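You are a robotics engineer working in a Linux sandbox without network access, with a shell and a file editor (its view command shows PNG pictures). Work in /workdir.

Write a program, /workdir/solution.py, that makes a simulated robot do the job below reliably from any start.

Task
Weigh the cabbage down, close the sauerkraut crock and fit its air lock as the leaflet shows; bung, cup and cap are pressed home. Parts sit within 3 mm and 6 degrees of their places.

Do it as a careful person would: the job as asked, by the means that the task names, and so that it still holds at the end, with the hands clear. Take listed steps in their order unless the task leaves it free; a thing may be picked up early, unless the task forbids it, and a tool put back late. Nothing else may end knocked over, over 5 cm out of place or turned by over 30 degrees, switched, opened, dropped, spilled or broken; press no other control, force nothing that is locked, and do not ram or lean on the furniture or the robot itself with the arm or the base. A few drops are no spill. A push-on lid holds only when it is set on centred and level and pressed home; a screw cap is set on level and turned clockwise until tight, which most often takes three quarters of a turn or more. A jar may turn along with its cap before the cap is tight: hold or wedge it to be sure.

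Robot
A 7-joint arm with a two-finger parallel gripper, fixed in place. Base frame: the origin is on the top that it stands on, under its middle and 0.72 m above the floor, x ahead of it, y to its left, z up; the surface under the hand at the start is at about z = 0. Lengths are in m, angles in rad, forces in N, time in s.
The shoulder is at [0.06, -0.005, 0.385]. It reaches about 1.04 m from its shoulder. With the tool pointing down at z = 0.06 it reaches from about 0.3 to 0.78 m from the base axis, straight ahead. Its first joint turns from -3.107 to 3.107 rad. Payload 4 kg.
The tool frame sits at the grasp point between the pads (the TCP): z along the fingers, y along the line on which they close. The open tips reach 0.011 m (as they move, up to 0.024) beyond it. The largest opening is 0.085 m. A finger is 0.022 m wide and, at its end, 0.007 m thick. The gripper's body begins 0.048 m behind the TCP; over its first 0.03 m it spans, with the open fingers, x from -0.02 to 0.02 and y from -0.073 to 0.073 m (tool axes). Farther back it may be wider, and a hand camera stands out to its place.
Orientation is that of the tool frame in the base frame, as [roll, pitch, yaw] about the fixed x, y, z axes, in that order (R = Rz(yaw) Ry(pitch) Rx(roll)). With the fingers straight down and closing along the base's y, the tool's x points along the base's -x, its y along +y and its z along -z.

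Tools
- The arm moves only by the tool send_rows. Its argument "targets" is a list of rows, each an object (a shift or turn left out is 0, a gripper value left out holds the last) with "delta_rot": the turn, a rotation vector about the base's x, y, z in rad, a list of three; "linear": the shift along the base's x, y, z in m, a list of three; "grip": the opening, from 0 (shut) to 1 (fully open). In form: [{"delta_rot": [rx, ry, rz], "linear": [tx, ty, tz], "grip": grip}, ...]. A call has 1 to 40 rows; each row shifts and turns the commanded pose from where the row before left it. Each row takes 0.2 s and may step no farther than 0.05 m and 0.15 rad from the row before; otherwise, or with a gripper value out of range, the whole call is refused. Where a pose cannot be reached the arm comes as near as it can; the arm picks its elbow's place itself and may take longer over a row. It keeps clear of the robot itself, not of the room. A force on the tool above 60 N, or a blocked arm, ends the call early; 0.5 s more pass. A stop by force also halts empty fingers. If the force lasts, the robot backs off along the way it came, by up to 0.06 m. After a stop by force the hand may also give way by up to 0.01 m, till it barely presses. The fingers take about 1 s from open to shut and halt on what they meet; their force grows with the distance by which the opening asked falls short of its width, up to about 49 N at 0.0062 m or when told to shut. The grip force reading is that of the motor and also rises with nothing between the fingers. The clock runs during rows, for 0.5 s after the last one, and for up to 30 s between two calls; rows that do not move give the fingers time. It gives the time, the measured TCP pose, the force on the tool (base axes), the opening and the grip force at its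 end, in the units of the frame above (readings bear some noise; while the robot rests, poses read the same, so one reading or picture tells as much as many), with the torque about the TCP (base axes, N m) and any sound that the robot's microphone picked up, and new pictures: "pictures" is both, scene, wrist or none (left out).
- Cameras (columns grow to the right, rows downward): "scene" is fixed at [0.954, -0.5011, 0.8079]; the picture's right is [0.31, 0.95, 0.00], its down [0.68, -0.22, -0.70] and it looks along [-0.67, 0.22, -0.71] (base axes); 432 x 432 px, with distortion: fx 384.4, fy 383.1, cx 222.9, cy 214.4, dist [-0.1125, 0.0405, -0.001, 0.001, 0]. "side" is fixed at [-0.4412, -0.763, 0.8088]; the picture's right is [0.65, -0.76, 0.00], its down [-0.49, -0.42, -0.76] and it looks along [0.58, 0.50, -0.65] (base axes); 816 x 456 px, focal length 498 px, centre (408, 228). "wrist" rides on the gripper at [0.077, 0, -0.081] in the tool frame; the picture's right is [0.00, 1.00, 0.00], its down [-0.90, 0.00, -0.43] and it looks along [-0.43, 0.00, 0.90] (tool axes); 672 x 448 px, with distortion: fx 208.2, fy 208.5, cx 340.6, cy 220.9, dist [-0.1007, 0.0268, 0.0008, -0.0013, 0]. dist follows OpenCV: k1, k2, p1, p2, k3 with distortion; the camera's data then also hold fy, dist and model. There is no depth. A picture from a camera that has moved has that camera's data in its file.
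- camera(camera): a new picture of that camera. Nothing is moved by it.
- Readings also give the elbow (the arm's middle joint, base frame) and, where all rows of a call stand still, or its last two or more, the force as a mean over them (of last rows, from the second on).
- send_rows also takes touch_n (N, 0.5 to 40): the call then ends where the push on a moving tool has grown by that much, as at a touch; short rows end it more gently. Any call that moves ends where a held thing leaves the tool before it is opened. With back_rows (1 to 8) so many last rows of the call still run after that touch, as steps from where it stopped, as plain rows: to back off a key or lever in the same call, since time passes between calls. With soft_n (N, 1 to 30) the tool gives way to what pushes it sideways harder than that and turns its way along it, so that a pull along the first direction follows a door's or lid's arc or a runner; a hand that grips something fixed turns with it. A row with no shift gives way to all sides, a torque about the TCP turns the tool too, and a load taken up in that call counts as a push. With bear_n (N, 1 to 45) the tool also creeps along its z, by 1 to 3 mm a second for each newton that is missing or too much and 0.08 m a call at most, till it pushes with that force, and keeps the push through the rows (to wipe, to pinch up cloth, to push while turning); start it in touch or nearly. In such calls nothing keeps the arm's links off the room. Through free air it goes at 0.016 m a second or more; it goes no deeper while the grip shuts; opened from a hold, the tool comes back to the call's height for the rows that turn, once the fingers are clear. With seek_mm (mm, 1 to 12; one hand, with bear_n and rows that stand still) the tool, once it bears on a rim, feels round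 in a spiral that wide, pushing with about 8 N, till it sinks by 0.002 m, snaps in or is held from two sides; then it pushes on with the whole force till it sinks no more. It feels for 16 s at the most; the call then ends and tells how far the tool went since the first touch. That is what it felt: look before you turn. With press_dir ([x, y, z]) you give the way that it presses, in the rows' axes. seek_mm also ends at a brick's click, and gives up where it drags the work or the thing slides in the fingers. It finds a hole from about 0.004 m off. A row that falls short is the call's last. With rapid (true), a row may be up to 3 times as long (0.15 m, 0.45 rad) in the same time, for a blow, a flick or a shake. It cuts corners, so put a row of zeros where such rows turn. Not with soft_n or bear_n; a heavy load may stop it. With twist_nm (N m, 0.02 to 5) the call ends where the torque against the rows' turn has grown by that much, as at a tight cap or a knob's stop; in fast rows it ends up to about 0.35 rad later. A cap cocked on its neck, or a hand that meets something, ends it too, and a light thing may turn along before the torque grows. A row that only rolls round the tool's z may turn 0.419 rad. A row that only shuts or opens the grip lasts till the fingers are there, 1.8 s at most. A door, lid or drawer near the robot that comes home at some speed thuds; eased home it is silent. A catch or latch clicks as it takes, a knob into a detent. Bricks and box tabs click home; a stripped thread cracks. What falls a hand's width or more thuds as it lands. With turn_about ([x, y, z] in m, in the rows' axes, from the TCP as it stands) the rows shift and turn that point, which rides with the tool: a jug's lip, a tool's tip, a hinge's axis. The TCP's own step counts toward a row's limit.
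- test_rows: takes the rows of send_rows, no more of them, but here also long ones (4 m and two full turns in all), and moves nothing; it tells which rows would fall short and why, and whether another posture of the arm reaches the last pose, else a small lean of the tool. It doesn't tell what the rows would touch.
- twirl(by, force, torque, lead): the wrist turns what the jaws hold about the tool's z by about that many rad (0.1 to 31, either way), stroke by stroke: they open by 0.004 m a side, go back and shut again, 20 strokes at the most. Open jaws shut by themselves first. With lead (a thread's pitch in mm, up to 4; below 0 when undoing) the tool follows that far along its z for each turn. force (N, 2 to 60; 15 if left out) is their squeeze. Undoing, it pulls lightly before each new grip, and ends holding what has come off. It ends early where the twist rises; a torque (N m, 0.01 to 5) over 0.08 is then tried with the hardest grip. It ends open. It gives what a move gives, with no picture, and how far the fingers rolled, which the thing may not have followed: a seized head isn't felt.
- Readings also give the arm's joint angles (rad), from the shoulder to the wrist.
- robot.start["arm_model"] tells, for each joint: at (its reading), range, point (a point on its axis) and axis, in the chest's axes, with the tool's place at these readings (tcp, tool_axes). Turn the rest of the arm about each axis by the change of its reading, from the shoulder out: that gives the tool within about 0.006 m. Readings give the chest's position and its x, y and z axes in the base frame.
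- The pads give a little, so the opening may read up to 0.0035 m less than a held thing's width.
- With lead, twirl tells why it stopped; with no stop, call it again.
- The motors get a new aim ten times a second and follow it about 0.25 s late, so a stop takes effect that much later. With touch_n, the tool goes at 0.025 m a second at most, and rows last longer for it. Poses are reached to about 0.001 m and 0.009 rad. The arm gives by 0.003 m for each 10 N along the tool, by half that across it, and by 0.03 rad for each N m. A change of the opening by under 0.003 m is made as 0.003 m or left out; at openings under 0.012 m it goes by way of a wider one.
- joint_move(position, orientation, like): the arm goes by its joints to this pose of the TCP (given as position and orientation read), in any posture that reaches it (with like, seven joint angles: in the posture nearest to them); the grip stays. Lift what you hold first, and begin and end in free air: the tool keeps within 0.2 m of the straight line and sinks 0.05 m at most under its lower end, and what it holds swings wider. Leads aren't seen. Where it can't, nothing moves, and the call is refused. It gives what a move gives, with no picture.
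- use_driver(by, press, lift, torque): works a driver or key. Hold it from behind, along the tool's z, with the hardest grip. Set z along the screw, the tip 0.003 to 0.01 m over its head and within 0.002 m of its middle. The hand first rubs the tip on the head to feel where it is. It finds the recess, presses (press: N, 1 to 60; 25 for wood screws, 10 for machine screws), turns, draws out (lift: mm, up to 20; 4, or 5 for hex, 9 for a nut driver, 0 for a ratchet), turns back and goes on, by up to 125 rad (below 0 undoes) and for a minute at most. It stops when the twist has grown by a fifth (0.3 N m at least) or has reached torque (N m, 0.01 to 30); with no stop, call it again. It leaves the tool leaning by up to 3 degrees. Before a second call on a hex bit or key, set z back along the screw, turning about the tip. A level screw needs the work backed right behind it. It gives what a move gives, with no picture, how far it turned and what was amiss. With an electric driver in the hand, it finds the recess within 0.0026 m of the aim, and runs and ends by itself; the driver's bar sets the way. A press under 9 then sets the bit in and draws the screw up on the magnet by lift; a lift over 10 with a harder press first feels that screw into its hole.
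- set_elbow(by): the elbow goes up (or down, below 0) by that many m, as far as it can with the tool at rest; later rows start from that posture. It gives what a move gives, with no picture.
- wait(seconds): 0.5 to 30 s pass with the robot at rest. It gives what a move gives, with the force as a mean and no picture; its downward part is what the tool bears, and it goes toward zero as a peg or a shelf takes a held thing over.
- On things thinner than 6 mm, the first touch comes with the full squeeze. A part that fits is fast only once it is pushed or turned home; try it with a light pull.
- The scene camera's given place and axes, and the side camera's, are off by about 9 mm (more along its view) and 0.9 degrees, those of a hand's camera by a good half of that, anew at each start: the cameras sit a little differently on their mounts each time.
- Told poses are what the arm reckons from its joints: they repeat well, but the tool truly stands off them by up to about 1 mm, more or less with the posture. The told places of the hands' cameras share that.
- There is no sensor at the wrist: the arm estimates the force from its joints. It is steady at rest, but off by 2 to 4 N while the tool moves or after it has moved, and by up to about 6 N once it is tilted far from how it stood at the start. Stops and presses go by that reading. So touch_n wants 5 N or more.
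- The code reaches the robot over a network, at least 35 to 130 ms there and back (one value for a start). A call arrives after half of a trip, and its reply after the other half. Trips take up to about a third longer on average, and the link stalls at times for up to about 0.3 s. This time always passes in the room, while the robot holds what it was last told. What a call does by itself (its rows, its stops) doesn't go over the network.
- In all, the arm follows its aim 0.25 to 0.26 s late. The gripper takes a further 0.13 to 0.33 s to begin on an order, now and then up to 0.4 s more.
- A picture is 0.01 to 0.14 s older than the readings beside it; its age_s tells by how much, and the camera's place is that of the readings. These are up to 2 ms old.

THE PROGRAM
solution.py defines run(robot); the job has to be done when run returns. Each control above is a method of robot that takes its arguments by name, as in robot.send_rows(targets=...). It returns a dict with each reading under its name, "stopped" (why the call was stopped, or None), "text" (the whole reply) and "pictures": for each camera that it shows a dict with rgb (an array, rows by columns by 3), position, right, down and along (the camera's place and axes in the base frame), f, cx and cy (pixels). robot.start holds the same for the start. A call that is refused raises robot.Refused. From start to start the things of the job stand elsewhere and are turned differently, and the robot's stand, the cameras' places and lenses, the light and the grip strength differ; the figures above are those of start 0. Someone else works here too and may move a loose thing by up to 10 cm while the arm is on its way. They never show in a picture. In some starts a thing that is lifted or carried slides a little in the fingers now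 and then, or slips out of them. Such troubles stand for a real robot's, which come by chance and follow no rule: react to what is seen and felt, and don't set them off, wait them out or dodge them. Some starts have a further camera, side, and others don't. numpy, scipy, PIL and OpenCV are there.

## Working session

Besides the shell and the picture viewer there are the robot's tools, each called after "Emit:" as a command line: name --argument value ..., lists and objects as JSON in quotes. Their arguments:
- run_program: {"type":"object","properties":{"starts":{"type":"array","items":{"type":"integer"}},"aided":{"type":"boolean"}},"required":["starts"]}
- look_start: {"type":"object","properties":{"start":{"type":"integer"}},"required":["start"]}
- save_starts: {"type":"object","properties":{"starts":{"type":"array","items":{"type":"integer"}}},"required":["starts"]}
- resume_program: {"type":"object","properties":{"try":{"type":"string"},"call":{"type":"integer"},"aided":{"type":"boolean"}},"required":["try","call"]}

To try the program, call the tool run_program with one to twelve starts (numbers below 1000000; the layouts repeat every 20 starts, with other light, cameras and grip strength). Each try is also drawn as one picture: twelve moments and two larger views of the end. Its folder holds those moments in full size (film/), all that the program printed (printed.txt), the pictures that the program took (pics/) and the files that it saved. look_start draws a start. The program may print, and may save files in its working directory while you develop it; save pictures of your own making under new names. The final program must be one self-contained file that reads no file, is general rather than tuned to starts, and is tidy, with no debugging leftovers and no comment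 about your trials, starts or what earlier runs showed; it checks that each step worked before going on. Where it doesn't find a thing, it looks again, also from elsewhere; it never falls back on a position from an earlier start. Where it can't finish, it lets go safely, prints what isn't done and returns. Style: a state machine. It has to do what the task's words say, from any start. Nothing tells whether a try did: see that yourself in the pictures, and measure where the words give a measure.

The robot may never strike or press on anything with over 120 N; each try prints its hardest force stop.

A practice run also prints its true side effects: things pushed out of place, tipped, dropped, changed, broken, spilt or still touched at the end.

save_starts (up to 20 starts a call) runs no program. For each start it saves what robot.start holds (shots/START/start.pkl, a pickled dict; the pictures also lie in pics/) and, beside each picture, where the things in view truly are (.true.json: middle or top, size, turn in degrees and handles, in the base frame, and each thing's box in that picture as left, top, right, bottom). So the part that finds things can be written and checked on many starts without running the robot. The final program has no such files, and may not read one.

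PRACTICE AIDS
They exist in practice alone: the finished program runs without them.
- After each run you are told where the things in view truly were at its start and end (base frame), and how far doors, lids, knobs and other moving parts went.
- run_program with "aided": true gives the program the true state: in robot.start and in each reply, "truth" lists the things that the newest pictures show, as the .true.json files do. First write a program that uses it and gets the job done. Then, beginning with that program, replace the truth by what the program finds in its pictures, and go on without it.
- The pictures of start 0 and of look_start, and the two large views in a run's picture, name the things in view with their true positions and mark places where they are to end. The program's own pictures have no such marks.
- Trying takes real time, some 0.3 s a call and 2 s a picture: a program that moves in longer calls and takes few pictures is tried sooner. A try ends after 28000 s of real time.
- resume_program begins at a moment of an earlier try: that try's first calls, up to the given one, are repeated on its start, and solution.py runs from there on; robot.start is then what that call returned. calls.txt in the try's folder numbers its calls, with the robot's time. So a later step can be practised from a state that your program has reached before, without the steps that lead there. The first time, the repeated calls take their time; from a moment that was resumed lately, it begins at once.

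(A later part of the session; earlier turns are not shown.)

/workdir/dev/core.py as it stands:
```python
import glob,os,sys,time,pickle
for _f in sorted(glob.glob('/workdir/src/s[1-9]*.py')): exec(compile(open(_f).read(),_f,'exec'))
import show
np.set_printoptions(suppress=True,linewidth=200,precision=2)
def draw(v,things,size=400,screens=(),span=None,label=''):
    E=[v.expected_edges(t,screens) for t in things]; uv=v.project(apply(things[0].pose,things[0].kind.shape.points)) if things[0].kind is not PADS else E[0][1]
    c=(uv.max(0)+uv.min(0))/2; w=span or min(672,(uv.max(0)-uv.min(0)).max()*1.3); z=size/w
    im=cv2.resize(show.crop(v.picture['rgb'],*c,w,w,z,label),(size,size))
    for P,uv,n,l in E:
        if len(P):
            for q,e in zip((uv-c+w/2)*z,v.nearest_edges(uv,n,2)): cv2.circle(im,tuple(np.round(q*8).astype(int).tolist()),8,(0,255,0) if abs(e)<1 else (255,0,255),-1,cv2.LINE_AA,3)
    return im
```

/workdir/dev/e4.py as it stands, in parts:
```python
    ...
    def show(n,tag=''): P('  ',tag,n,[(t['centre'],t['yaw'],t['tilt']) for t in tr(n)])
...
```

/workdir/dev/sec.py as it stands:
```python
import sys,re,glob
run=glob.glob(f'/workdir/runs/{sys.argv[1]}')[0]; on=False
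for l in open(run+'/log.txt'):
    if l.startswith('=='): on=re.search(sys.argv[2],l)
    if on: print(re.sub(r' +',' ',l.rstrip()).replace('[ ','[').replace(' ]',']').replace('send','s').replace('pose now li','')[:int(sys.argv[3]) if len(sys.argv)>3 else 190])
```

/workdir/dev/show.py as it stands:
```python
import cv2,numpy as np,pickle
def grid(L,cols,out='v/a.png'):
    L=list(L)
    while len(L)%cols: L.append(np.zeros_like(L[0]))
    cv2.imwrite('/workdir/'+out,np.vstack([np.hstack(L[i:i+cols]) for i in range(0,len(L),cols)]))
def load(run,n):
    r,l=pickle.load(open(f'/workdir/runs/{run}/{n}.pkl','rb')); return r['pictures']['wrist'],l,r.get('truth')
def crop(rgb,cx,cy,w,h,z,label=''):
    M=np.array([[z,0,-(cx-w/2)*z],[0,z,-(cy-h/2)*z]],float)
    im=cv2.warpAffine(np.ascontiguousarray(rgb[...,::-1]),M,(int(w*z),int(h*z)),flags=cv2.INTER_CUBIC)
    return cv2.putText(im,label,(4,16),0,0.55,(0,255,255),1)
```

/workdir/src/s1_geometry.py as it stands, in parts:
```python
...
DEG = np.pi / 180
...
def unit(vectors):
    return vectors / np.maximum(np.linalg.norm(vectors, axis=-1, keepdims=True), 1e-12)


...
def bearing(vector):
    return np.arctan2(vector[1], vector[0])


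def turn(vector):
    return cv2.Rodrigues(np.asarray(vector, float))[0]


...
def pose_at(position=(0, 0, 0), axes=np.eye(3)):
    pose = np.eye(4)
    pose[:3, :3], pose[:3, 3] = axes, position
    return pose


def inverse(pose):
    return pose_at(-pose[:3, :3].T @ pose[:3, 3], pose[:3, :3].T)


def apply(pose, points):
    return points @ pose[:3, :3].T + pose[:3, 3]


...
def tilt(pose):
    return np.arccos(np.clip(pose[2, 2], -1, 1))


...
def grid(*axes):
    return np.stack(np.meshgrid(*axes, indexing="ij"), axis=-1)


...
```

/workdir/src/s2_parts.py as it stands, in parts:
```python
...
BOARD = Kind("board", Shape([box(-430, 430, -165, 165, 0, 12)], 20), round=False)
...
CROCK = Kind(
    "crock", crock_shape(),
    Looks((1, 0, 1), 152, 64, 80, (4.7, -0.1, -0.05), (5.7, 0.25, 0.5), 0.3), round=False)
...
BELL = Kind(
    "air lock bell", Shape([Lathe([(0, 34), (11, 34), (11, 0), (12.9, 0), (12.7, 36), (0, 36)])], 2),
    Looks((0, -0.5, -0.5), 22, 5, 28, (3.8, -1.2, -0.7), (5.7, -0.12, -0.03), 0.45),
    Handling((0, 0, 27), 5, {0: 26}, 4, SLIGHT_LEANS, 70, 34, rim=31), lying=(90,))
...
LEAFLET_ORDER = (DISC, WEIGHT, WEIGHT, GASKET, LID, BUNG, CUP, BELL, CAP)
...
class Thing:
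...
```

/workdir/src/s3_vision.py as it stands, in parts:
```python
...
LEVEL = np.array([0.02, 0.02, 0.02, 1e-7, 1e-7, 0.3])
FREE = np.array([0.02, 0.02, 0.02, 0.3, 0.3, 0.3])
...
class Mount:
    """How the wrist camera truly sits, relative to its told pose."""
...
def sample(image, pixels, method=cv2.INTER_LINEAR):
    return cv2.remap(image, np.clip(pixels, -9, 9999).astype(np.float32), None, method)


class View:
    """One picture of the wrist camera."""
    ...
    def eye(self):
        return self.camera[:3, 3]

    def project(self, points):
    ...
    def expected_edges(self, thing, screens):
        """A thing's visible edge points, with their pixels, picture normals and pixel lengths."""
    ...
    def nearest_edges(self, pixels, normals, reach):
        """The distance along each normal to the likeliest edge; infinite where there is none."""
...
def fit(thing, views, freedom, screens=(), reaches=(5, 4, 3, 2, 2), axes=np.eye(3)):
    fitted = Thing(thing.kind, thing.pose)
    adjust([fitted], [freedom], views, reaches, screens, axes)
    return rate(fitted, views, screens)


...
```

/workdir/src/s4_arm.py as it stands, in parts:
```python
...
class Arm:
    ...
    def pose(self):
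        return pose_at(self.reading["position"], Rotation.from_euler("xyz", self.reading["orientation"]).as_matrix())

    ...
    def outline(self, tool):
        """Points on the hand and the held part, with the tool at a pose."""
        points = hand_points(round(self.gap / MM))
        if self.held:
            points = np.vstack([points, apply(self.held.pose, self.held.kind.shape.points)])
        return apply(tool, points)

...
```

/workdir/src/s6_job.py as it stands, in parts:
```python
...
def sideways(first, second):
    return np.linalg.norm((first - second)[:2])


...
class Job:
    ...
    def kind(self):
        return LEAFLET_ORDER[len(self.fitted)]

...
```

```bash
cd /workdir; grep -v '^  #' runs/007_start1/log.txt | grep -v '^ ->' | grep -v '^==' | sed 's/  */ /g' | cut -c1-200 | grep -v 'plan cost' | head -42
```

```text
 mount [-3.4 2.8 -2.7] [-3.6 6.5 -4.2]
 survey crock [ 167. -224.1 89.2] T0.0 y0.0 s0.78 e4406 ERR [-0. -0.1 -0.8] T0 y2.0
 survey board [ 279.1 -294.4 6. ] T0.0 y1.9 s0.55 e1206 ERR [109.1 4.6 -11. ] T0 y2.0
 survey disc [ -14.6 -285.4 35. ] T0.0 y-0.0 s0.85 e623 ERR [ 1.4 -0.4 -0. ] T0 y2.0
 survey weight [ -8.6 -441.8 29.8] T0.0 y90.1 s0.85 e791 ERR [ 1.4 0.2 -1.2] T0 y90.0
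 survey weight [ 211.4 -428.6 30.3] T0.0 y154.8 s0.82 e668 ERR [ 0.4 0.4 -0.7] T0 y155.0
 survey gasket [ 429.3 -253.6 16.8] T0.0 y0.0 s0.93 e1310 ERR [ 1.3 -0.6 -0.2] T0 y95.0
 survey lid [-176.9 -281.1 35.4] T0.0 y-0.0 s0.83 e887 ERR [ 1.1 -0.1 -0.6] T0 y2.0
 survey bung [ 106.4 -340.7 24.6] T4.2 y-0.0 s0.85 e222 ERR [ 1.4 0.3 -0.4] T0 y-55.0
 survey cup [ 572.4 -403.8 29.4] T87.1 y-32.1 s0.56 e210 ERR [ 1.4 0.2 -0.6] T86 y-35.0
 survey bell [ 195.3 -345.5 30.5] T1.4 y-0.0 s0.86 e191 ERR [ 1.3 -0.5 0.5] T0 y-154.0
 survey cap [ 469.7 -424.2 21.7] T1.7 y-0.0 s0.79 e248 ERR [ 0.7 -0.2 -0.3] T0 y126.0
 survey stand [ 514.4 -258.5 22.7] T0.0 y0.0 s0.74 e180
 located disc [ 36.1 -238.8 34.7] T0.0 y-0.0 s0.85 e765 ERR [ 0.1 0.2 -0.3] T0 y2.0
 inhand disc [ 169.7 -227.2 211. ] T23.6 y-59.8 s0.53 e232 ERR [ 0.7 -2.2 1. ] T29 y84.0 | moved [ 4.1 0. -2.1] [-0. 23.5 0. ] | plan [-1.5 1.7 0.1] T29 y84.0
!! inspect: the pressing disc is off its place
 inspected disc [ 166. -222. 132.5] T0.1 y0.0 s0.84 e736 ERR [ 0. -0. -0.5] T0 y88.0 | base crock [ 167.1 -224.6 89.3] T0.0 y0.0 s0.78 e4406 ERR [ 0.1 0.4 -0.7] T0 y3.0
 inhand disc [ 167.4 -224.9 211.5] T0.3 y-30.1 s0.71 e324 ERR [-0.6 0.1 -0.5] T1 y133.0 | moved [-0. -0.1 0.3] [ 0.1 -0.2 0. ] | plan [-0.7 -0. -0.3] T1 y133.0
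 inspected disc [ 167.5 -224. 131.9] T0.8 y0.0 s0.84 e668 ERR [ 0.5 1. -1.1] T0 y133.0 | base crock [ 167. -224.6 89.1] T0.0 y0.0 s0.78 e4406 ERR [ 0. 0.4 -0.9] T0 y3.0
 located weight [ -9.7 -441.5 29.7] T0.0 y90.5 s0.84 e996 ERR [ 0.3 0.5 -1.3] T0 y90.0
 inhand weight [ 166.6 -196.3 205.4] T0.7 y0.1 s0.74 e237 ERR [ 0.6 -0.3 -1.6] T0 y0.0 | moved [-0.1 0.1 0.4] [-0. -0.4 0.1] | plan [ 0.6 -0.4 -1.2] T0 y0.0
 inspected weight [ 167. -194.4 134.4] T1.2 y0.1 s0.81 e677 ERR [-0. 0.6 -2.6] T0 y0.0 | base crock [ 166.9 -224.7 89.1] T0.0 y0.0 s0.78 e4406 ERR [-0.1 0.3 -0.9] T0 y3.0
 located weight [ 210.5 -428. 29.5] T0.0 y155.0 s0.80 e823 ERR [-0.5 1. -1.5] T0 y155.0
 inhand weight [ 166.2 -253.7 206.1] T0.4 y180.0 s0.78 e293 ERR [-0.8 0.3 -1.9] T1 y180.0 | moved [-0.6 -0. -0.3] [-0. -0.1 0. ] | plan [-0.3 0.2 -2.1] T1 y180.0
 inspected weight [ 167.2 -253.7 134.7] T0.4 y-179.5 s0.81 e675 ERR [ 0.2 0.3 -2.3] T0 y-180.0 | base crock [ 167.2 -224.5 89. ] T0.0 y0.0 s0.78 e4406 ERR [ 0.2 0.5 -1. ] T0 y3.0
 located gasket [ 428.1 -252.7 16.5] T0.0 y-0.0 s0.88 e2049 ERR [ 0.1 0.3 -0.5] T0 y95.0
 inhand gasket [ 166.5 -223.3 192.3] T0.3 y105.1 s0.64 e563 ERR [0.5 0.7 0.3] T0 y66.0 | moved [-0.6 -0. -0.5] [ 0. -0.2 0. ] | plan [ 0.7 0.1 -0.2] T0 y66.0
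 inspected gasket [ 166.5 -224. 166.7] T0.4 y0.0 s0.83 e1777 ERR [-0.5 -0. -0.3] T0 y65.0 | base crock [ 167.3 -224.5 89.6] T0.0 y0.0 s0.78 e4406 ERR [ 0.3 0.5 -0.4] T0 y3.0
 located lid [-178.2 -280.3 35.7] T0.0 y-0.0 s0.81 e1225 ERR [-0.2 0.7 -0.3] T0 y2.0
 inhand lid [ 167.7 -224.4 216.8] T0.4 y-59.9 s0.76 e555 ERR [-0.3 0.6 -0.2] T0 y77.0 | moved [ 0.2 0. -0.4] [ 0.1 0.3 -0. ] | plan [-0.4 0.8 -0.5] T0 y77.0
!! inspect: the lid is off its place
 inspected lid [ 169.1 -227.5 187. ] T0.3 y-55.8 s0.77 e1169 ERR [ 0.1 0.5 -0. ] T0 y80.0 | base crock [ 167.3 -224.5 89.6] T0.0 y0.0 s0.78 e4406 ERR [-0.7 0.5 -0.4] T0 y1.0
 inhand lid [ 167.6 -225.5 216.2] T0.4 y-75.0 s0.82 e624 ERR [-0.4 0.5 0.2] T0 y105.0 | moved [ 0.1 0. -0.2] [-0.1 0.3 0. ] | plan [-0.4 0.6 -0. ] T0 y105.0
!! inspect: the lid is not where it was put
 inspected lid [ 167.4 -222.2 186.9] T4.6 y-0.1 s0.23 e-248 ERR [-2.6 -6.2 -0.1] T0 y110.0 | base crock [ 167.3 -224.5 89.6] T0.0 y0.0 s0.78 e4406 ERR [-1.7 -8.5 -0.4] T0 y-2.0
 located lid [ 170.4 -215.3 187. ] T0.2 y0.0 s0.84 e1270 ERR [ 0.4 0.7 -0. ] T0 y110.0
 inhand lid [ 167.9 -225. 216.5] T0.3 y-30.3 s0.79 e595 ERR [-0.1 -0. 0.5] T0 y-175.0 | moved [ 0.2 -0. -0.1] [ 0. 0. -0.] | plan [-0.3 0.1 0.5] T0 y-175.0
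!! inspect: the lid is off its place
 inspected lid [ 167.7 -216.8 186.8] T0.2 y-33.7 s0.77 e1131 ERR [-0.3 0.2 -0.2] T0 y-178.0 | base crock [ 167.3 -224.5 89.6] T0.0 y0.0 s0.78 e4406 ERR [-1.7 -8.5 -0.4] T0 y-2.0
 inhand lid [ 166. -224. 217.1] T0.4 y-150.1 s0.80 e603 ERR [0. 0. 0.1] T0 y81.0 | moved [ 1.2 0.2 -0.4] [-0.2 0.3 0. ] | plan [ 1.2 0.5 -0.3] T0 y81.0
!! inspect: the lid is off its place
 inspected lid [ 167.9 -219. 186.7] T0.2 y-146.4 s0.79 e1185 ERR [-0.1 0. -0.3] T0 y81.0 | base crock [ 167.3 -224.5 89.6] T0.0 y0.0 s0.78 e4406 ERR [-2.7 -7.5 -0.4] T0 y-4.0
```

```bash
cd /workdir && python3 dev/sec.py 007_start1 'INSERT (lid|press|gasket)' 130 | head -50
```

```text
== INSERT pressing disc
 #38 t109 s10 [0.1 0.4 -44.] {'touch_n': 8} -> [169.8 -229.8 214.3] F[-1.3 0.8 0.2] g21.5/44
 #39 t113 s13 [0.3 0. -57.1] {'touch_n': 8} -> [169.8 -229.8 157.8] F[-1.1 -0.3 3.] g21.5/44 q[-1.1 0.8 0. 1.8 0. 1.2 0.]
 #40 t114 s6 [0.3 0. -11.6] {'touch_n': 8} -> [170.6 -230.8 152.5] F[-0.9 0.1 1.5] g21.5/46 row 6: TOUCH pos {'stopped in row 6': 
 #41 t116 s3 [0. 0. 0.] {'grip': 36.0} -> [169.9 -230. 152.7] F[-1.1 0. 0.8] g36.5/0
 #42 t117 s3 [0. 0. 50.3] -> [170.2 -229.9 203.6] F[0. -0.4 -0.2] g36.5/0 q[-1.1 0.7 0. 1.8 0. 1.3 0.]
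 #43 t119 s3 [0. 0. 0.] {'grip': 85.0} -> [170.2 -229.9 203.2] F[-0.6 0. -0.4] g85.3/0
 -> INSPECT cpu 0.1
== INSERT pressing disc
 #57 t148 s4 [-0.2 0.4 -17.] {'touch_n': 8} -> [166.8 -224.3 215.9] F[-0.7 0.9 0.3] g21.5/46
 #58 t151 s13 [0. -0.2 -56.2] {'touch_n': 8} -> [166.9 -224.3 160.5] F[-0.1 -0.5 -0.2] g21.5/45 q[-1.2 0.4 -0.1 2.5 0.2 0.3 0.4]
 #59 t153 s6 [-0.1 -0.2 -11.8] {'touch_n': 8} -> [167.1 -224.5 154.5] F[-0.7 2.6 0.3] g21.5/45 row 6: TOUCH pos {'stopped in row 6
 #60 t155 s3 [0. 0. 0.] {'grip': 36.0} -> [167.1 -224.6 154.5] F[-0.3 2.1 -0.8] g36.5/0
 #61 t156 s2 [0. 0. 44.] -> [167.2 -223.3 198.4] F[-1.7 1. 0.1] g36.5/0
 #62 t158 s3 [0. 0. 0.] {'grip': 85.0} -> [167.2 -223.5 198.4] F[-1.7 -0.5 0.4] g85.3/0
 -> INSPECT cpu 0.1
== INSERT gasket
 #125 t293 s4 [0.4 -0.5 -15.4] {'touch_n': 8} -> [104.8 -242.2 197.4] F[0. 2.1 0.9] g9.6/46
 #126 t294 s1 [-0.3 0.2 -0.4] -> [104.8 -241.8 196.9] F[-1. 1.6 0.3] g9.6/46
 #127 t296 s7 [-0.4 -0.1 -12.6] {'touch_n': 8} -> [104.2 -241.3 191.4] F[-1.8 1.2 1.4] g9.6/46 row 6: TOUCH pos {'stopped in row 6
 #128 t298 s3 [0. 0. 0.] {'grip': 23.6} -> [104.2 -241.5 191.3] F[-2. 0.6 0.6] g23.2/0
 #129 t299 s2 [0. 0. 28.4] -> [104.1 -241.6 219.6] F[-1.1 0.7 0.] g23.2/0
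 #130 t301 s3 [0. 0. 0.] {'grip': 85.0} -> [104.2 -241.9 219.8] F[-1.1 0.6 -0.2] g85.3/0
 -> INSPECT cpu 0.1
== INSERT lid
 #149 t341 s4 [-0. -0.1 -15.4] {'touch_n': 8} -> [167.8 -225.6 224.7] F[-0.9 1.4 -3.9] g38.0/46
 #150 t342 s2 [0.3 -0.2 -8.2] {'touch_n': 8} -> [168.2 -225.9 216.5] F[-1. 1.5 -3.7] g38.0/45
 #151 t343 s6 [-0.1 0.1 -11.] {'touch_n': 8} -> [168. -225.8 215.6] F[-0.8 0.1 -3.4] g38.0/45 row 3: TOUCH pos {'stopped in row 3'
 #152 t360 s6 [0. 0. 0.] {'bear_n': 10, 'seek_mm': 4} -> [169.3 -229.4 211.] F[-3.7 -0.9 2.4] g37.7/44 {'the tool went since the f
 #153 t362 s3 [0. 0. -5.5] {'touch_n': 8} -> [169.2 -229.2 211.1] F[-1.4 -0.1 -2.4] g37.7/44 row 3: TOUCH pos {'stopped in row 3':
 #154 t363 s3 [0. 0. 0.] {'grip': 53.0} -> [170.2 -228.6 211.] F[-0.6 -1.4 -0.5] g53.1/0
 #155 t364 s2 [0. 0. 41.] -> [169.8 -228.3 252.6] F[1.1 -0.2 -1.5] g53.1/0
 #156 t366 s3 [0. 0. 0.] {'grip': 85.0} -> [169.8 -228.2 252.4] F[0.8 0. -1.6] g85.3/0
 -> INSPECT cpu 0.1
== INSERT lid
 #168 t390 s4 [-0.2 0.9 -14.9] {'touch_n': 8} -> [166.9 -224.5 224.5] F[0. 1.1 -3.6] g38.9/38
 #169 t391 s1 [0.3 -0.2 0.4] -> [167.1 -224.7 224.8] F[0. 1. -3.7] g38.9/38
 #170 t392 s2 [0.3 -0. -8.7] {'touch_n': 8} -> [167.6 -225.4 217.3] F[-1.8 -1.3 -0.5] g38.9/37
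 #171 t393 s1 [-0.2 0.5 -0.8] -> [167.6 -224.7 216.8] F[-0.8 -0.6 -0.5] g38.9/37
 #172 t394 s6 [-0.2 -0. -11.7] {'touch_n': 8} -> [167.7 -224.6 214.9] F[-1.4 -1.1 -2.2] g38.9/37 row 3: TOUCH pos {'stopped in row
 #173 t411 s6 [0. 0. 0.] {'bear_n': 10, 'seek_mm': 4} -> [173.3 -227.3 210.1] F[2.3 1.1 0.1] g38.3/44 {'the tool went since the fi
 #174 t412 s3 [0. 0. -5.] {'touch_n': 8} -> [173. -226.8 209.9] F[-0.5 -0.1 -2.5] g38.3/43 row 3: TOUCH pos {'stopped in row 3': '
 #175 t414 s3 [0. 0. 0.] {'grip': 53.0} -> [172.9 -226.9 209.8] F[0. -0.5 -0.1] g52.8/0
 #176 t415 s2 [0. 0. 40.4] -> [172.5 -225.9 250.4] F[-1.5 -1. 0.5] g52.8/0
 #177 t417 s3 [0. 0. 0.] {'grip': 85.0} -> [172.3 -226.3 250.2] F[-1.1 -0.5 0.8] g85.3/0
 -> INSPECT cpu 0.1
== INSERT lid
 #193 t452 s4 [-0.4 0.5 -15.4] {'touch_n': 8} -> [166.9 -224.5 225.] F[-1.6 0.5 -3.2] g38.9/37
 #194 t453 s2 [0. 0.2 -8.8] {'touch_n': 8} -> [166.7 -224.2 219.9] F[-1.2 -0.1 -3.2] g38.9/37 row 2: TOUCH pos {'stopped in row 2'
 #195 t469 s6 [0. 0. 0.] {'bear_n': 10, 'seek_mm': 4} -> [167.3 -216.6 210.5] F[0. 0.7 -1.7] g38.9/46 row 6: it sank and bears aga
```

```bash
cd /workdir && python3 dev/sec.py 007_start2 'bell' 170 | grep -v "grip': 85\|pictures\|^ *->" | head -70
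```

```text
== LOCATE air lock bell
 #244 t500 s22 [454.5 -125.8 -225.2] -> [603.5 -362.4 83.] F[-1.5 -1. -0.7] g85.3/0 q[-0.6 1.2 -0.1 1. 0.1 1. -1.6]
 #246 t506 s21 [0.6 0.3 -0.4] -> [603.5 -362.3 82.7] F[-1.1 -0.8 0.2] g85.3/0
 located bell [603.1 -362.1 11.8] T89.3 y-1.0 s0.83 e264 ERR [0.1 -0.1 -0.2] T88 y92.0
== GRASP air lock bell
 #248 t511 s3 [0. 0. 0.] {'grip': 40.0} -> [603.6 -362.4 82.8] F[-1. -0.8 0.2] g40.3/0
 #249 t513 s6 [8.3 0.1 11.3] -> [611.5 -362.2 93.8] F[-1.1 -0.4 -0.6] g40.3/0
 #250 t517 s15 [0.4 -0.1 -63.6] {'touch_n': 8} -> [611.7 -362.3 30.7] F[-0.6 -0.5 -0.1] g40.3/0 q[-0.8 1.3 -0.5 0.9 0.6 1. 0.3]
 #252 t519 s3 [0. 0. 0.] {'grip': 22.0} -> [612. -362.4 31.3] F[-0.7 -0.4 0.1] g25.6/22
 plan cost 0.02 final False hold 90 lean at goal 0
== CARRY air lock bell
 #253 t523 s17 [-212. 33.2 73.] -> [399.6 -329.1 104.6] F[-1.1 -1.5 0.5] g25.6/22 q[-0.9 0.8 -0.2 1.8 0.2 0.6 -1.]
 inhand bell [399.5 -318.1 83.3] T90.7 y87.5 s0.86 e136 ERR [0.5 1.9 -2.7] T89 y3.0 | moved [-1.8 0. 1.9] [0. -0.7 -0.] | plan [0.6 0.1 -0.8] T89 y3.0
 #255 t526 s6 [0.5 -1.6 1.7] -> [399.2 -330.3 105.8] F[-1.6 -1.5 -1.5] g25.6/22
== SET_DOWN air lock bell
 #256 t529 s13 [1. -0.3 -54.6] {'touch_n': 8} -> [401.2 -330.9 51.4] F[-1.2 -0.9 0.2] g25.6/22 q[-0.8 0.9 -0.1 1.8 0.2 0.5 -1.]
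 #257 t530 s1 [-0.7 0.2 -0.1] -> [400.6 -329.9 51.5] F[-0.4 -1.8 -1.] g25.6/22
 #258 t531 s1 [-0.3 -0.5 -0.2] -> [399.8 -330.7 51.6] F[-1.1 -1.2 -1.4] g25.6/22
 #259 t533 s13 [0.4 0.1 -25.4] {'touch_n': 8} -> [399.8 -330.1 43.2] F[-0.6 -0.4 0.3] g25.6/22 row 7: TOUCH pos {'stopped in row 7': 'the force on the tool changed by as 
 #260 t534 s3 [0. 0. 0.] {'grip': 40.0} -> [399.7 -330.3 43.2] F[-1.9 0.1 -0.6] g40.0/0
 #261 t536 s3 [0. 0. 51.] -> [399.3 -330.5 94.6] F[-0.1 -1.1 -1.4] g40.0/0 q[-0.9 0.8 -0.1 1.8 0.2 0.5 -1.]
== LOCATE air lock bell
 #263 t539 s6 [0.2 11.1 -11.7] -> [400.1 -319.6 82.1] F[-2.3 -0.6 -0.8] g85.3/0
 #265 t545 s21 [-0.7 -0.1 0.2] -> [400.3 -319.6 82.5] F[-0.8 -0.8 -0.6] g85.3/0
 located bell [399.8 -321.7 23.9] T88.5 y-0.7 s0.82 e254 ERR [-0.2 0.3 -0.1] T88 y4.0
== GRASP air lock bell
 #267 t551 s3 [0. 0. 0.] {'grip': 40.0} -> [400.2 -319.6 82.6] F[-0.8 -0.8 -0.6] g40.3/0
 #268 t555 s19 [-0.7 -22.5 13.8] -> [400.5 -342. 96.7] F[-1.7 -1.5 -0.2] g40.3/0
 #269 t556 s1 [0. 0. 15.] -> [399.9 -341.4 111.7] F[-1. -0.8 -2.3] g40.3/0
 #270 t558 join0 [0. 0. 0.] -> [400. -342.2 111.1] F[-2.1 -1. -1.] g40.3/0 q[-1. 1.2 0. 1.1 -0.4 1.5 -0.4]
 #271 t562 s17 [-0.5 0.1 -72.6] {'touch_n': 8} -> [400.2 -342. 37.9] F[-3.3 -1.8 -0.8] g40.3/0 q[-1. 1.3 0. 1. -0.4 1.4 -0.4]
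 #272 t562 s1 [-0.5 -0.1 0.4] -> [398.9 -342. 38.9] F[-1.6 -1.7 -1.6] g40.3/0
 #273 t563 s1 [0.4 -0.1 -0.3] -> [399.2 -342.9 38.1] F[-2. -1.6 -0.5] g40.3/0
 #274 t564 s1 [0.2 0.5 0.3] -> [399.7 -341.4 39.] F[-2.1 -1.9 -1.6] g40.3/0
 #275 t565 s1 [-0.1 -0.5 -0.4] -> [399.2 -341.8 38.2] F[-1.4 -1.7 -0.6] g40.3/0
 #277 t567 s3 [0. 0. 0.] {'grip': 22.0} -> [399. -342.4 38.5] F[-1.9 -1.7 -0.8] g25.2/18
 plan cost 1.51 final False hold 50 lean at goal 50
== CARRY air lock bell
 #278 t568 s4 [0. 0. 87.2] -> [399.3 -342.2 125.4] F[-1.4 -1.8 -2.] g25.2/18 q[-1. 1.1 0. 1.1 -0.4 1.5 -0.4]
 #279 t570 join0 [0. 0. 0.] -> [399.1 -342.2 126.2] F[-1.2 0.6 -1.7] g25.2/19 q[-0.9 0.9 0. 1.4 -0.3 1.1 -0.5]
 #280 t576 s27 [-2.7 8.6 -6.9] -> [397.2 -333.3 118.7] F[-1.9 -1.2 -1.7] g25.2/19
 #281 t577 s1 [0. 0. 15.5] -> [396.3 -333.4 134.3] F[-1.9 -2.3 -1.1] g25.2/19
 #282 t580 join0 [0. 0. 0.] -> [396.4 -333.4 134.4] F[-1.7 -2.9 -1.3] g25.2/18 q[-1.2 1.2 -0.3 1.1 -0.3 1.5 2.5]
 inhand bell [400.1 -319.3 107.1] T0.7 y75.2 s0.82 e113 ERR [0.1 0.7 -6.9] T1 y-127.0 | moved [-4.5 0. 4.4] [0. -1. 0.] | plan [-0. 0.3 -0.6] T1 y-127.0
 #284 t582 s1 [0. 0. 15.] -> [396.4 -333.2 149.4] F[-1.8 -3.1 -2.6] g25.2/19
 #285 t584 join0 [0. 0. 0.] -> [395.9 -333.7 149.5] F[-0.2 -1.5 -1.5] g25.2/19 q[-1. 0.8 -0. 1.5 -0.3 1. 2.4]
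 #286 t586 s8 [0.4 -0.8 -24.3] -> [396.7 -334.3 125.8] F[-2. -1.6 -0.6] g25.2/19
 #287 t587 s1 [0. 0. 15.] -> [396.9 -334. 140.8] F[-1. -1.2 -1.5] g25.2/19
 #288 t589 join0 [0. 0. 0.] -> [396.5 -335. 140.] F[-1. -1.8 -2.5] g25.2/19 q[-1.3 1.2 -0.3 1.1 -0.3 1.5 2.5]
== SET_DOWN air lock bell
 #289 t593 s18 [-0.2 0.5 -77.7] {'touch_n': 8} -> [396.4 -335. 62.8] F[-1.8 -2.1 -0.8] g25.2/18 q[-1.2 1.4 -0.3 1. -0.3 1.5 2.5]
 #290 t596 s13 [-0.1 0.5 -25.5] {'touch_n': 8} -> [396.3 -334.4 51.3] F[-2.1 -0.4 0.2] g25.2/19 row 9: TOUCH pos {'stopped in row 9': 'the force on the tool changed by as
 #291 t597 s3 [0. 0. 0.] {'grip': 40.0} -> [396.3 -334.4 51.3] F[-1.9 -0.7 -0.3] g39.6/0
 #292 t598 s2 [0. 0. 43.2] -> [396. -333.9 94.7] F[-0.1 -2. -2.7] g39.6/0
== LOCATE air lock bell
 #294 t601 s1 [0. 0. 15.] -> [396.4 -334.5 109.5] F[-1.9 -1.5 -2.7] g85.3/0
 #295 t604 join0 [0. 0. 0.] -> [395.7 -333.9 109.8] F[-1.3 -1. -3.] g85.3/0 q[-1. 0.9 -0.1 1.5 -0.3 0.9 2.4]
 #296 t606 s9 [4.2 14.1 -27.2] -> [399.8 -319.6 82.7] F[-1.2 -1.3 -0.2] g85.3/0
 #298 t611 s21 [-0.1 -0.2 -0.] -> [400. -319.9 82.6] F[-1.4 -1.2 -0.2] g85.3/0
 located bell [398.9 -320.4 30.6] T180.0 y0.0 s0.50 e151 ERR [-0.1 0.6 0.6] T0 y-127.0
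== GRASP air lock bell
 #300 t619 s3 [0. 0. 0.] {'grip': 40.0} -> [400.1 -319.9 82.7] F[-1.4 -1.2 -0.2] g40.3/0
 #301 t620 s2 [0. 0. 26.4] -> [400. -319.6 109.1] F[-2.1 0.3 -1.5] g40.3/0
 #302 t623 join0 [0. 0. 0.] -> [400.1 -320.1 108.8] F[-1.8 -0.7 -0.7] g40.3/0 q[-0.8 0.8 0. 1.8 -0. 0.6 -0.5]
 #303 t627 s15 [10.6 -0.3 -12.4] -> [411. -319.7 96.3] F[-1.6 -1.4 0.4] g40.3/0
 #304 t627 s1 [0. 0. 15.2] -> [410.9 -319.7 111.8] F[-1. -1.1 -1.2] g40.3/0
 #305 t630 join0 [0. 0. 0.] -> [411. -320.3 111.3] F[-1.9 -0.6 0.3] g40.3/0 q[-0.5 1.2 -0. 1.1 0.3 1.5 0.4]
 #306 t633 s16 [-0.3 -0.1 -71.7] {'touch_n': 8} -> [410.2 -320. 39.3] F[-1.7 -1.5 0.5] g40.3/0 q[-0.5 1.3 -0. 1. 0.3 1.5 0.4]
 #307 t634 s1 [0.3 -0.3 0.2] -> [410.5 -320.7 39.8] F[-1.6 -0.3 0.7] g40.3/0
 #309 t637 s3 [0. 0. 0.] {'grip': 22.0} -> [410.8 -320.6 40.] F[-1.5 -0.4 0.8] g25.2/24
```

```bash
cd /workdir/dev && cat > rec.py <<'EOF'
from core import *
import re
class Run:
    def __init__(s,name):
        s.dir=glob.glob(f'/workdir/runs/{name}')[0]; s.name=name; s.calls=[]
        with open(s.dir+'/rec.pkl','rb') as f:
            while True:
                try: s.calls.append(pickle.load(f))
                except EOFError: break
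        s.mount=Mount(); s.secs=[]
        for l in open(s.dir+'/log.txt'):
            if l.startswith(' mount'):
                v=np.array(re.findall(r'-?\d+\.?\d*(?:e[-+]\d+)?',l),float)*1e-3; s.mount.error=pose_at(v[:3],turn(v[3:]))
            if l.startswith('=='): s.secs.append((l[3:].strip(),[]))
            if "'pictures'" in l: s.secs[-1][1].append(int(l.split()[0][1:]))
    def reading(s,n):
        r=dict(s.calls[n][2]); r['pictures']={k:dict(p,rgb=cv2.imdecode(p['rgb'],1)) for k,p in r['pictures'].items()}; return r
    def view(s,n):
        r=s.reading(n); v=View(r['pictures']['wrist'],pose_at(r['position'],Rotation.from_euler('xyz',r['orientation']).as_matrix()),r['finger_gap'],s.mount); v.truth=r.get('truth',[]); v.n=n; return v
    def views(s,pat): return [[s.view(n) for n in ns] for name,ns in s.secs if re.search(pat,name) and ns]
KINDS={k.name.split()[-1]:k for k in (CROCK,BOARD,*LEAFLET_ORDER)}
def true(kind,views,near=None):
    T=[t for v in views for t in v.truth if t['name'].split()[-1]==kind.name.split()[-1]]
    if not T: return None
    t=T[-1] if near is None else min(T,key=lambda t:np.linalg.norm(t['centre']-np.array(near)))
    R=turn(Z*t['yaw']*DEG)@turn(X*t['tilt']*DEG); c=np.array(t['centre'],float)
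    if kind is BOARD: c[2]=0.006
    return Thing(kind,pose_at(c-R@kind.shape.middle,R))
def err(th,views):
    if th is None: return 'None'
    t=true(th.kind,views,th.middle)
    b=f"s{th.support:.2f} e{th.evidence:.0f} T{tilt(th.pose)/DEG:.0f}"
    if not t: return f'{th.middle*1e3} '+b
    return f"{((th.middle-t.middle)*1e3).round(1)} {b}/{tilt(t.pose)/DEG:.0f}"+('' if th.kind.round else f" y{bearing(th.pose[:3,0])/DEG:.1f}/{bearing(t.pose[:3,0])/DEG:.0f}")
def plain(v,th,size=300,span=None,label=''):
    uv=v.project(apply(th.pose,th.kind.shape.points)); c=(uv.max(0)+uv.min(0))/2; w=span or min(672,(uv.max(0)-uv.min(0)).max()*1.5)
    return cv2.resize(show.crop(v.picture['rgb'],*c,w,w,size/w,label or str(v.n)),(size,size))
EOF
python3 -c "
from rec import *
R=Run('007_start2');L=[]
for V in R.views('(LOCATE|GRASP|CARRY).*bell')[:6]:
    for v in V: L.append(plain(v,true(BELL,[v]),260))
show.grid(L,4)"
```

```text
(no output)
```

View /workdir/v/a.png

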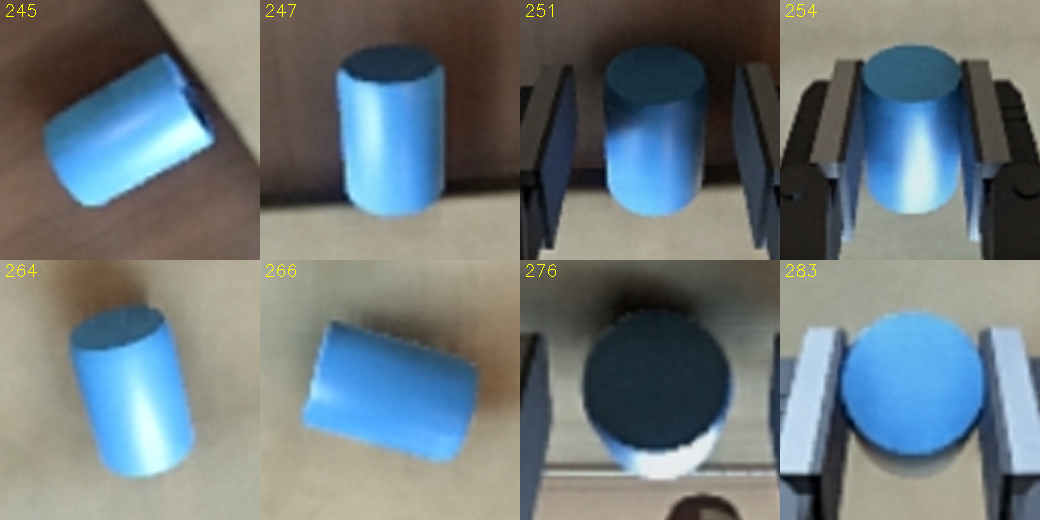

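```bash
cd /workdir && python3 dev/sec.py 007_start2 'bell' 200 | grep -v "grip': 85\|pictures\|^ *->" | awk '/INSERT/{f=1} f' | head -40
```

```text
== INSERT air lock bell
 #363 t753 s4 [0.7 -0.2 -14.9] {'touch_n': 8} -> [150.2 -241.7 323.1] F[-0.8 -0.4 1.2] g25.2/16
 #364 t753 s1 [0.2 0.3 -0.2] -> [151.3 -241. 323.] F[-2.3 -1.9 -0.2] g25.2/16
 #365 t754 s1 [-0.6 -0.1 -0.1] -> [150.2 -242. 323.3] F[-1.1 -1.9 -0.1] g25.2/16
 #366 t755 s1 [0.2 0.6 -0.4] -> [150.5 -240.7 322.4] F[-2.1 -1.5 -0.8] g25.2/16
 #367 t756 s7 [-0. -0.5 -29.6] {'touch_n': 8} -> [150.4 -241.3 308.4] F[-1.7 0. 1.1] g25.2/16 row 5: TOUCH pos {'stopped in row 5': 'the force on the tool changed by as much as was asked; the commande
 #368 t770 s6 [0. 0. 0.] {'bear_n': 10, 'seek_mm': 4} -> [149.1 -234. 295.6] F[-0.9 -1.6 0.4] g25.2/17 row 6: it sank and bears again, or is held from two sides; the commanded pose i {'the tool went s
 #369 t771 s7 [0. 0. -13.8] {'touch_n': 8} -> [149.1 -234. 295.5] F[-0.2 -0.8 0.] g25.2/16 row 3: TOUCH pos {'stopped in row 3': 'the force on the tool changed by as much as was asked; the commanded '
!! insert: the air lock bell does not go into its seat
== RECOVER air lock bell
== CARRY air lock bell
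 #370 t774 s15 [172.2 -150.7 -172.8] -> [293.8 -360.9 144.7] F[-0.9 -0.4 -0.5] g21.6/0 q[-1. 0.7 -0.1 1.9 0.1 0.6 -0.4] row 12: the held thing left the tool; the commanded pose is now the measured on 
 #371 t775 wait0 [0. 0. 0.] {'seconds': 0.5} -> [293.6 -360.9 144.8] F[-0.9 -0.3 -0.3] g21.6/0 {'heard': 'thud, thud'}
!! carry: the air lock bell slipped out of the fingers
== RECOVER air lock bell
== LOCATE air lock bell
 #373 t780 s11 [-1.8 4.4 -55.8] -> [291.6 -356.4 88.7] F[0. -0.4 -0.2] g85.3/0 q[-1.1 0.8 -0.2 1.9 0.4 0.5 0.2]
 #375 t786 s21 [0.4 0. 0.1] -> [300.9 -355.6 98.5] F[10.8 4.3 18.3] g85.3/1
!! locate: the arm did not get where it was sent
== RECOVER air lock bell
 #376 t786 s1 [0. 0. 4.6] -> [298.2 -355.9 100.7] F[9.9 3.9 13.1] g85.3/0
 #377 t787 s1 [0. 0. 3.1] -> [297.1 -355.6 101.9] F[6.8 2.8 10.1] g85.3/2
 #378 t788 s1 [0. 0. 2.3] -> [296. -355.8 103.1] F[4.4 1.7 7.6] g85.3/0
 #379 t789 s1 [0. 0. 1.6] -> [294.5 -356.3 104.1] F[4.2 1.2 7.] g85.3/1
 #380 t789 s1 [0. 0. 1.4] -> [294.9 -356.3 104.2] F[4.1 0.7 5.1] g85.3/1
== SURVEY air lock bell
 #381 t790 s1 [0. 0. 15.] -> [291.5 -356.6 116.3] F[0.3 0.9 -1.6] g85.3/0
 #382 t794 join0 [0. 0. 0.] -> [295.3 -356.8 119.2] F[-0.9 0.1 -1.5] g85.3/0 q[-1. 0.7 -0. 1.9 0.1 0.5 2.6]
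 #383 t799 s26 [304.7 76.8 150.8] -> [599.4 -279.5 270.7] F[-2.2 -1. -0.5] g85.3/0 q[-0.2 0.9 0.8 1.1 -0.6 1.4 -0.4]
 #385 t803 s10 [-179.4 -0.5 -1.] -> [420. -279.9 269.5] F[0.4 -0.8 -0.3] g85.3/0 q[-0.1 0.6 0.8 1.7 -0.5 1.1 -0.1]
 #387 t806 s10 [-160.2 -0.1 0.7] -> [259.4 -279.6 270.2] F[-0.7 -1.5 -0.3] g85.3/0 q[-0.2 0.4 0.9 2.1 -0.4 0.9 0.1]
 #389 t810 s12 [-229.7 -0.3 -0.1] -> [30.3 -279.7 270.6] F[-1.2 -1.4 -0.8] g85.3/0 q[-0.7 0.2 1.1 2.2 -0.3 0.8 0.8]
 #391 t814 s12 [-210.5 -0.2 -0.7] -> [-179.9 -279.8 269.9] F[-0.4 -0.5 -1.1] g85.3/0 q[-1.6 0.4 1. 2. -0.4 0.9 1.5]
 mount [1.3 -0.8 -0.9] [-5.7 6.6 -1.3]
 survey crock [149.5 -236. 89.5] T0.0 y0.1 s0.79 e4496 ERR [0.5 0. -0.5] T0 y0.0
 survey board [149.9 -331.1 6.] T0.0 y0.0 s0.60 e1564 ERR [-0.1 -20.1 -11.] T0 y1.0
 survey cap [513. -409. 21.3] T1.1 y0.0 s0.83 e330 ERR [-0. 0. -0.7] T0 y147.0
 survey stand [495.1 -276.4 21.2] T0.0 y-0.0 s0.78 e249
== LOCATE air lock bell
 #393 t826 s35 [879.9 -90. -177.9] -> [701.2 -369.4 92.2] F[-2.1 -2. -1.7] g85.3/0 q[-0.3 1.3 0.9 0.8 -1. 1.1 -1.2]
```

```bash
cd /workdir/dev && python3 -c "
from rec import *
R=Run('007_start2');L=[]
for V in R.views('(LOCATE|GRASP|CARRY).*bell')[6:15]:
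    for v in V: L.append(plain(v,true(BELL,[v]),200))
show.grid(L,6)"
```

```text
(no output)
```

View /workdir/v/a.png

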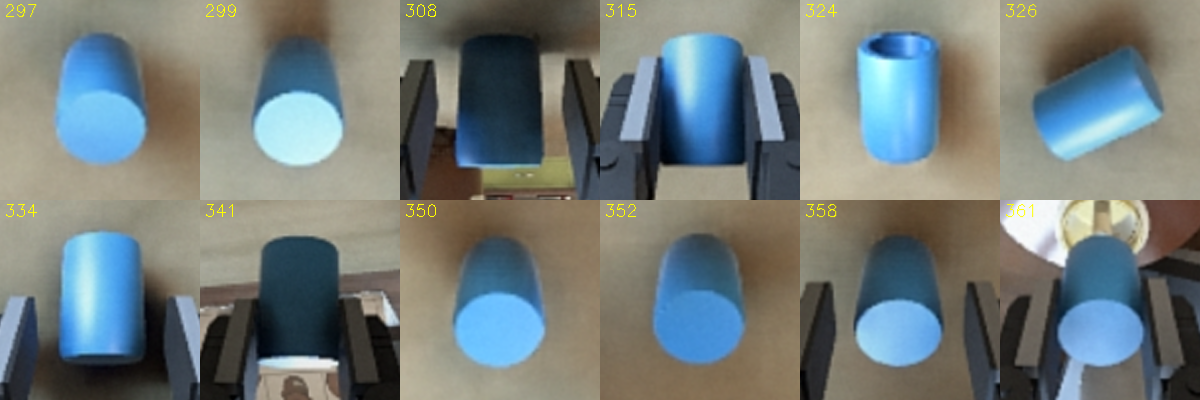

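```bash
cd /workdir/dev && cat > t5.py <<'EOF'
from rec import *
from collections import defaultdict
Rs=[Run(n) for n in ('006_start3','007_start0','007_start2','007_start4','007_start7','007_start9')]
for key in sys.argv[1:]:
    k=KINDS[key]; D=defaultdict(list); E=[]
    for R in Rs:
        for V in R.views('LOCATE.*'+key if k is not CROCK else 'INSPECT.*(disc|weight)'):
            t=true(k,V,V[0].tool[:3,3])
            if t is None or len(V)!=2 or sideways(t.middle,V[0].tool[:3,3])>0.06: continue
            th=fit(t,V,LEVEL if tilt(t.pose)<0.03 else FREE,(),(3,2,2)); E.append((th.middle-t.middle)*1e3)
            for v in V:
                P,uv,n,l=v.expected_edges(th,()); m=v.nearest_edges(uv,n,3); loc=apply(inverse(th.pose),P)
                pulls=((v.project(P+1e-5*np.eye(3)[:,None])-uv)*n).sum(-1).T/1e-5@th.pose[:3,:3]*1e-3
                out=unit(loc*(1,1,0)); rings={(round(np.hypot(*p[:2])*1e3,1),round(p[2]*1e3,1)) for p in k.shape.points}
                for p,mm,pu,o in zip(loc,m,pulls,out):
                    key2=(round(np.hypot(*p[:2])*1e3,1),round(p[2]*1e3,1))
                    if not k.round: key2=(round(key2[0]) if round(key2[0]) in (56,14,60,61,72,76,75,64) else -1,key2[1])
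                    elif key2 not in rings: key2=(-1,round(p[2]*100)*10)
                    D[key2].append((mm,pu@o,pu[2]))
    print(key,len(E),'mean err',np.mean(E,0),'sd',np.std(E,0))
    for r,L in sorted(D.items()):
        L=np.array(L); f=np.isfinite(L[:,0])
        if len(L)<40 or f.sum()<5: continue
        A=L[f,1:];b=L[f,0];w=np.ones(len(b))
        for i in range(5): x=np.linalg.solve(A.T@(A*w[:,None])+np.eye(2)*0.02*len(b)*np.array([0.1,1]),A.T@(b*w)); w=1/(1+((b-A@x)/0.5)**2)
        print('   ',float(r[0]),float(r[1]),len(L),f'found {f.mean():.2f} good {(abs(L[:,0])<1).mean():.2f} dr,dz',x)
EOF
python3 t5.py bell bung cap cup weight crock
```

```text
bell 10 mean err [ 0.14  0.38 -0.21] sd [0.28 0.28 0.3 ]
    -1.0 0.0 81 found 0.98 good 0.81 dr,dz [-0.03 -0.  ]
    -1.0 20.0 175 found 0.99 good 0.94 dr,dz [0.11 0.  ]
    -1.0 30.0 189 found 0.99 good 0.93 dr,dz [0.04 0.  ]
    11.0 0.0 105 found 0.90 good 0.75 dr,dz [ 0.76 -0.15]
    12.7 36.0 741 found 0.96 good 0.67 dr,dz [-0.59  0.14]
    12.9 0.0 452 found 0.92 good 0.75 dr,dz [-0.54 -0.1 ]
bung 10 mean err [ 0.24  0.63 -0.52] sd [0.44 0.53 0.49]
    -1.0 20.0 205 found 0.89 good 0.71 dr,dz [-0.23 -0.  ]
    4.4 26.0 252 found 0.92 good 0.83 dr,dz [-0.01 -0.3 ]
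    10.2 0.0 118 found 0.62 good 0.53 dr,dz [-0.01  0.29]
    15.8 26.0 955 found 0.90 good 0.76 dr,dz [-0.21  0.25]
    16.0 14.0 493 found 0.77 good 0.69 dr,dz [-0.04  0.04]
cap 5 mean err [-0.11  0.39 -0.15] sd [0.28 0.29 0.77]
    -1.0 10.0 62 found 0.95 good 0.71 dr,dz [0.43 0.  ]
    -1.0 20.0 40 found 1.00 good 0.80 dr,dz [0.49 0.  ]
    19.6 20.0 490 found 0.92 good 0.74 dr,dz [-0.36  0.25]
    20.4 -0.0 223 found 0.99 good 0.84 dr,dz [-0.2   0.19]
cup 6 mean err [ 0.16  0.1  -0.35] sd [0.42 0.51 0.66]
    -1.0 0.0 48 found 0.67 good 0.56 dr,dz [-0.12  0.  ]
    -1.0 10.0 74 found 0.74 good 0.59 dr,dz [-0.07  0.  ]
    -1.0 20.0 70 found 0.76 good 0.59 dr,dz [-0.28  0.02]
    -1.0 30.0 96 found 1.00 good 0.79 dr,dz [-0.24 -0.  ]
    -1.0 40.0 96 found 0.94 good 0.80 dr,dz [-0.32 -0.  ]
    -1.0 50.0 72 found 0.54 good 0.35 dr,dz [ 0.03 -0.  ]
    -1.0 60.0 78 found 0.68 good 0.60 dr,dz [-0.06  0.  ]
    3.5 -0.0 76 found 0.62 good 0.26 dr,dz [-1.35  0.13]
    4.0 64.0 63 found 0.65 good 0.44 dr,dz [-0.56  0.02]
    15.6 61.0 181 found 0.64 good 0.35 dr,dz [-0.13 -0.67]
    17.0 20.0 329 found 0.73 good 0.59 dr,dz [-0.21 -0.05]
    17.0 50.3 151 found 0.70 good 0.56 dr,dz [-0.2  -0.08]
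    17.0 52.8 121 found 0.69 good 0.47 dr,dz [0.14 0.3 ]
    17.0 61.0 347 found 0.61 good 0.17 dr,dz [-0.86 -0.72]
    19.7 50.3 347 found 0.68 good 0.54 dr,dz [ 0.12 -0.25]
    19.7 52.8 331 found 0.67 good 0.53 dr,dz [0.15 0.33]
weight 13 mean err [ 0.11  0.23 -1.01] sd [0.32 0.39 0.87]
    -1.0 0.0 264 found 0.98 good 0.90 dr,dz [0.58 0.52]
    -1.0 19.8 572 found 0.99 good 0.92 dr,dz [ 1.33 -0.09]
    -1.0 20.0 332 found 0.88 good 0.79 dr,dz [-0.05  0.39]
    -1.0 22.2 76 found 0.64 good 0.38 dr,dz [-0.29 -0.  ]
    -1.0 26.5 76 found 0.89 good 0.63 dr,dz [-0.07 -0.  ]
    -1.0 30.9 76 found 0.93 good 0.63 dr,dz [-0.05 -0.  ]
    -1.0 35.2 76 found 0.72 good 0.38 dr,dz [-0.02 -0.  ]
    -1.0 37.4 676 found 0.89 good 0.66 dr,dz [-0.16 -0.24]
    14.0 0.0 80 found 0.84 good 0.72 dr,dz [0.26 0.08]
    14.0 19.8 234 found 0.99 good 0.96 dr,dz [-0.11  0.02]
    56.0 0.0 341 found 0.97 good 0.86 dr,dz [-0.09  0.17]
    56.0 19.8 910 found 1.00 good 0.94 dr,dz [-0.16  0.04]
crock 18 mean err [ 0.16  0.01 -0.5 ] sd [0.46 0.38 0.49]
    -1.0 123.0 385 found 0.80 good 0.49 dr,dz [-0.09  0.15]
    -1.0 125.0 108 found 0.45 good 0.23 dr,dz [-0.68  0.  ]
    -1.0 127.0 834 found 0.51 good 0.27 dr,dz [-0.52  0.06]
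    60.0 98.0 1722 found 0.73 good 0.48 dr,dz [0.09 0.66]
    60.0 150.0 2268 found 1.00 good 0.96 dr,dz [-0.27  0.09]
    72.0 150.0 2410 found 0.99 good 0.62 dr,dz [ 0.16 -1.1 ]
    72.0 155.0 2661 found 0.99 good 0.95 dr,dz [0.2  0.05]
    76.0 155.0 2715 found 0.96 good 0.90 dr,dz [-0.04  0.23]
```

```bash
cd /workdir/dev && python3 - <<'EOF'
from rec import *
L=[]
for n in ('007_start1','007_start4'):
    R=Run(n); V=R.views('SURVEY')[0][-3:]; c=true(CROCK,V)
    for v in V:
        g=grid(np.arange(-0.11,0.11,0.0005),np.arange(-0.04,0.04,0.0005),[0.125])[:,:,0].transpose(1,0,2)
        im=sample(np.ascontiguousarray(v.picture['rgb'][...,::-1]),v.project(apply(c.pose,g)),cv2.INTER_CUBIC)
        im=cv2.resize(np.hstack([im[:,:100],im[:,-100:]]),None,fx=2,fy=2,interpolation=cv2.INTER_CUBIC)
        im=(255*(im/255)**0.7).astype(np.uint8)
        for s in CROCK.shape.solids[1:]:
            for x,y in s.outline.corners: cv2.circle(im,(int((x+0.11)*4000-(480 if x>0 else 0)),int((y+0.04)*4000)),1,(0,255,0),-1)
        L.append(im)
show.grid(L,3)
EOF
```

```text
(no output)
```

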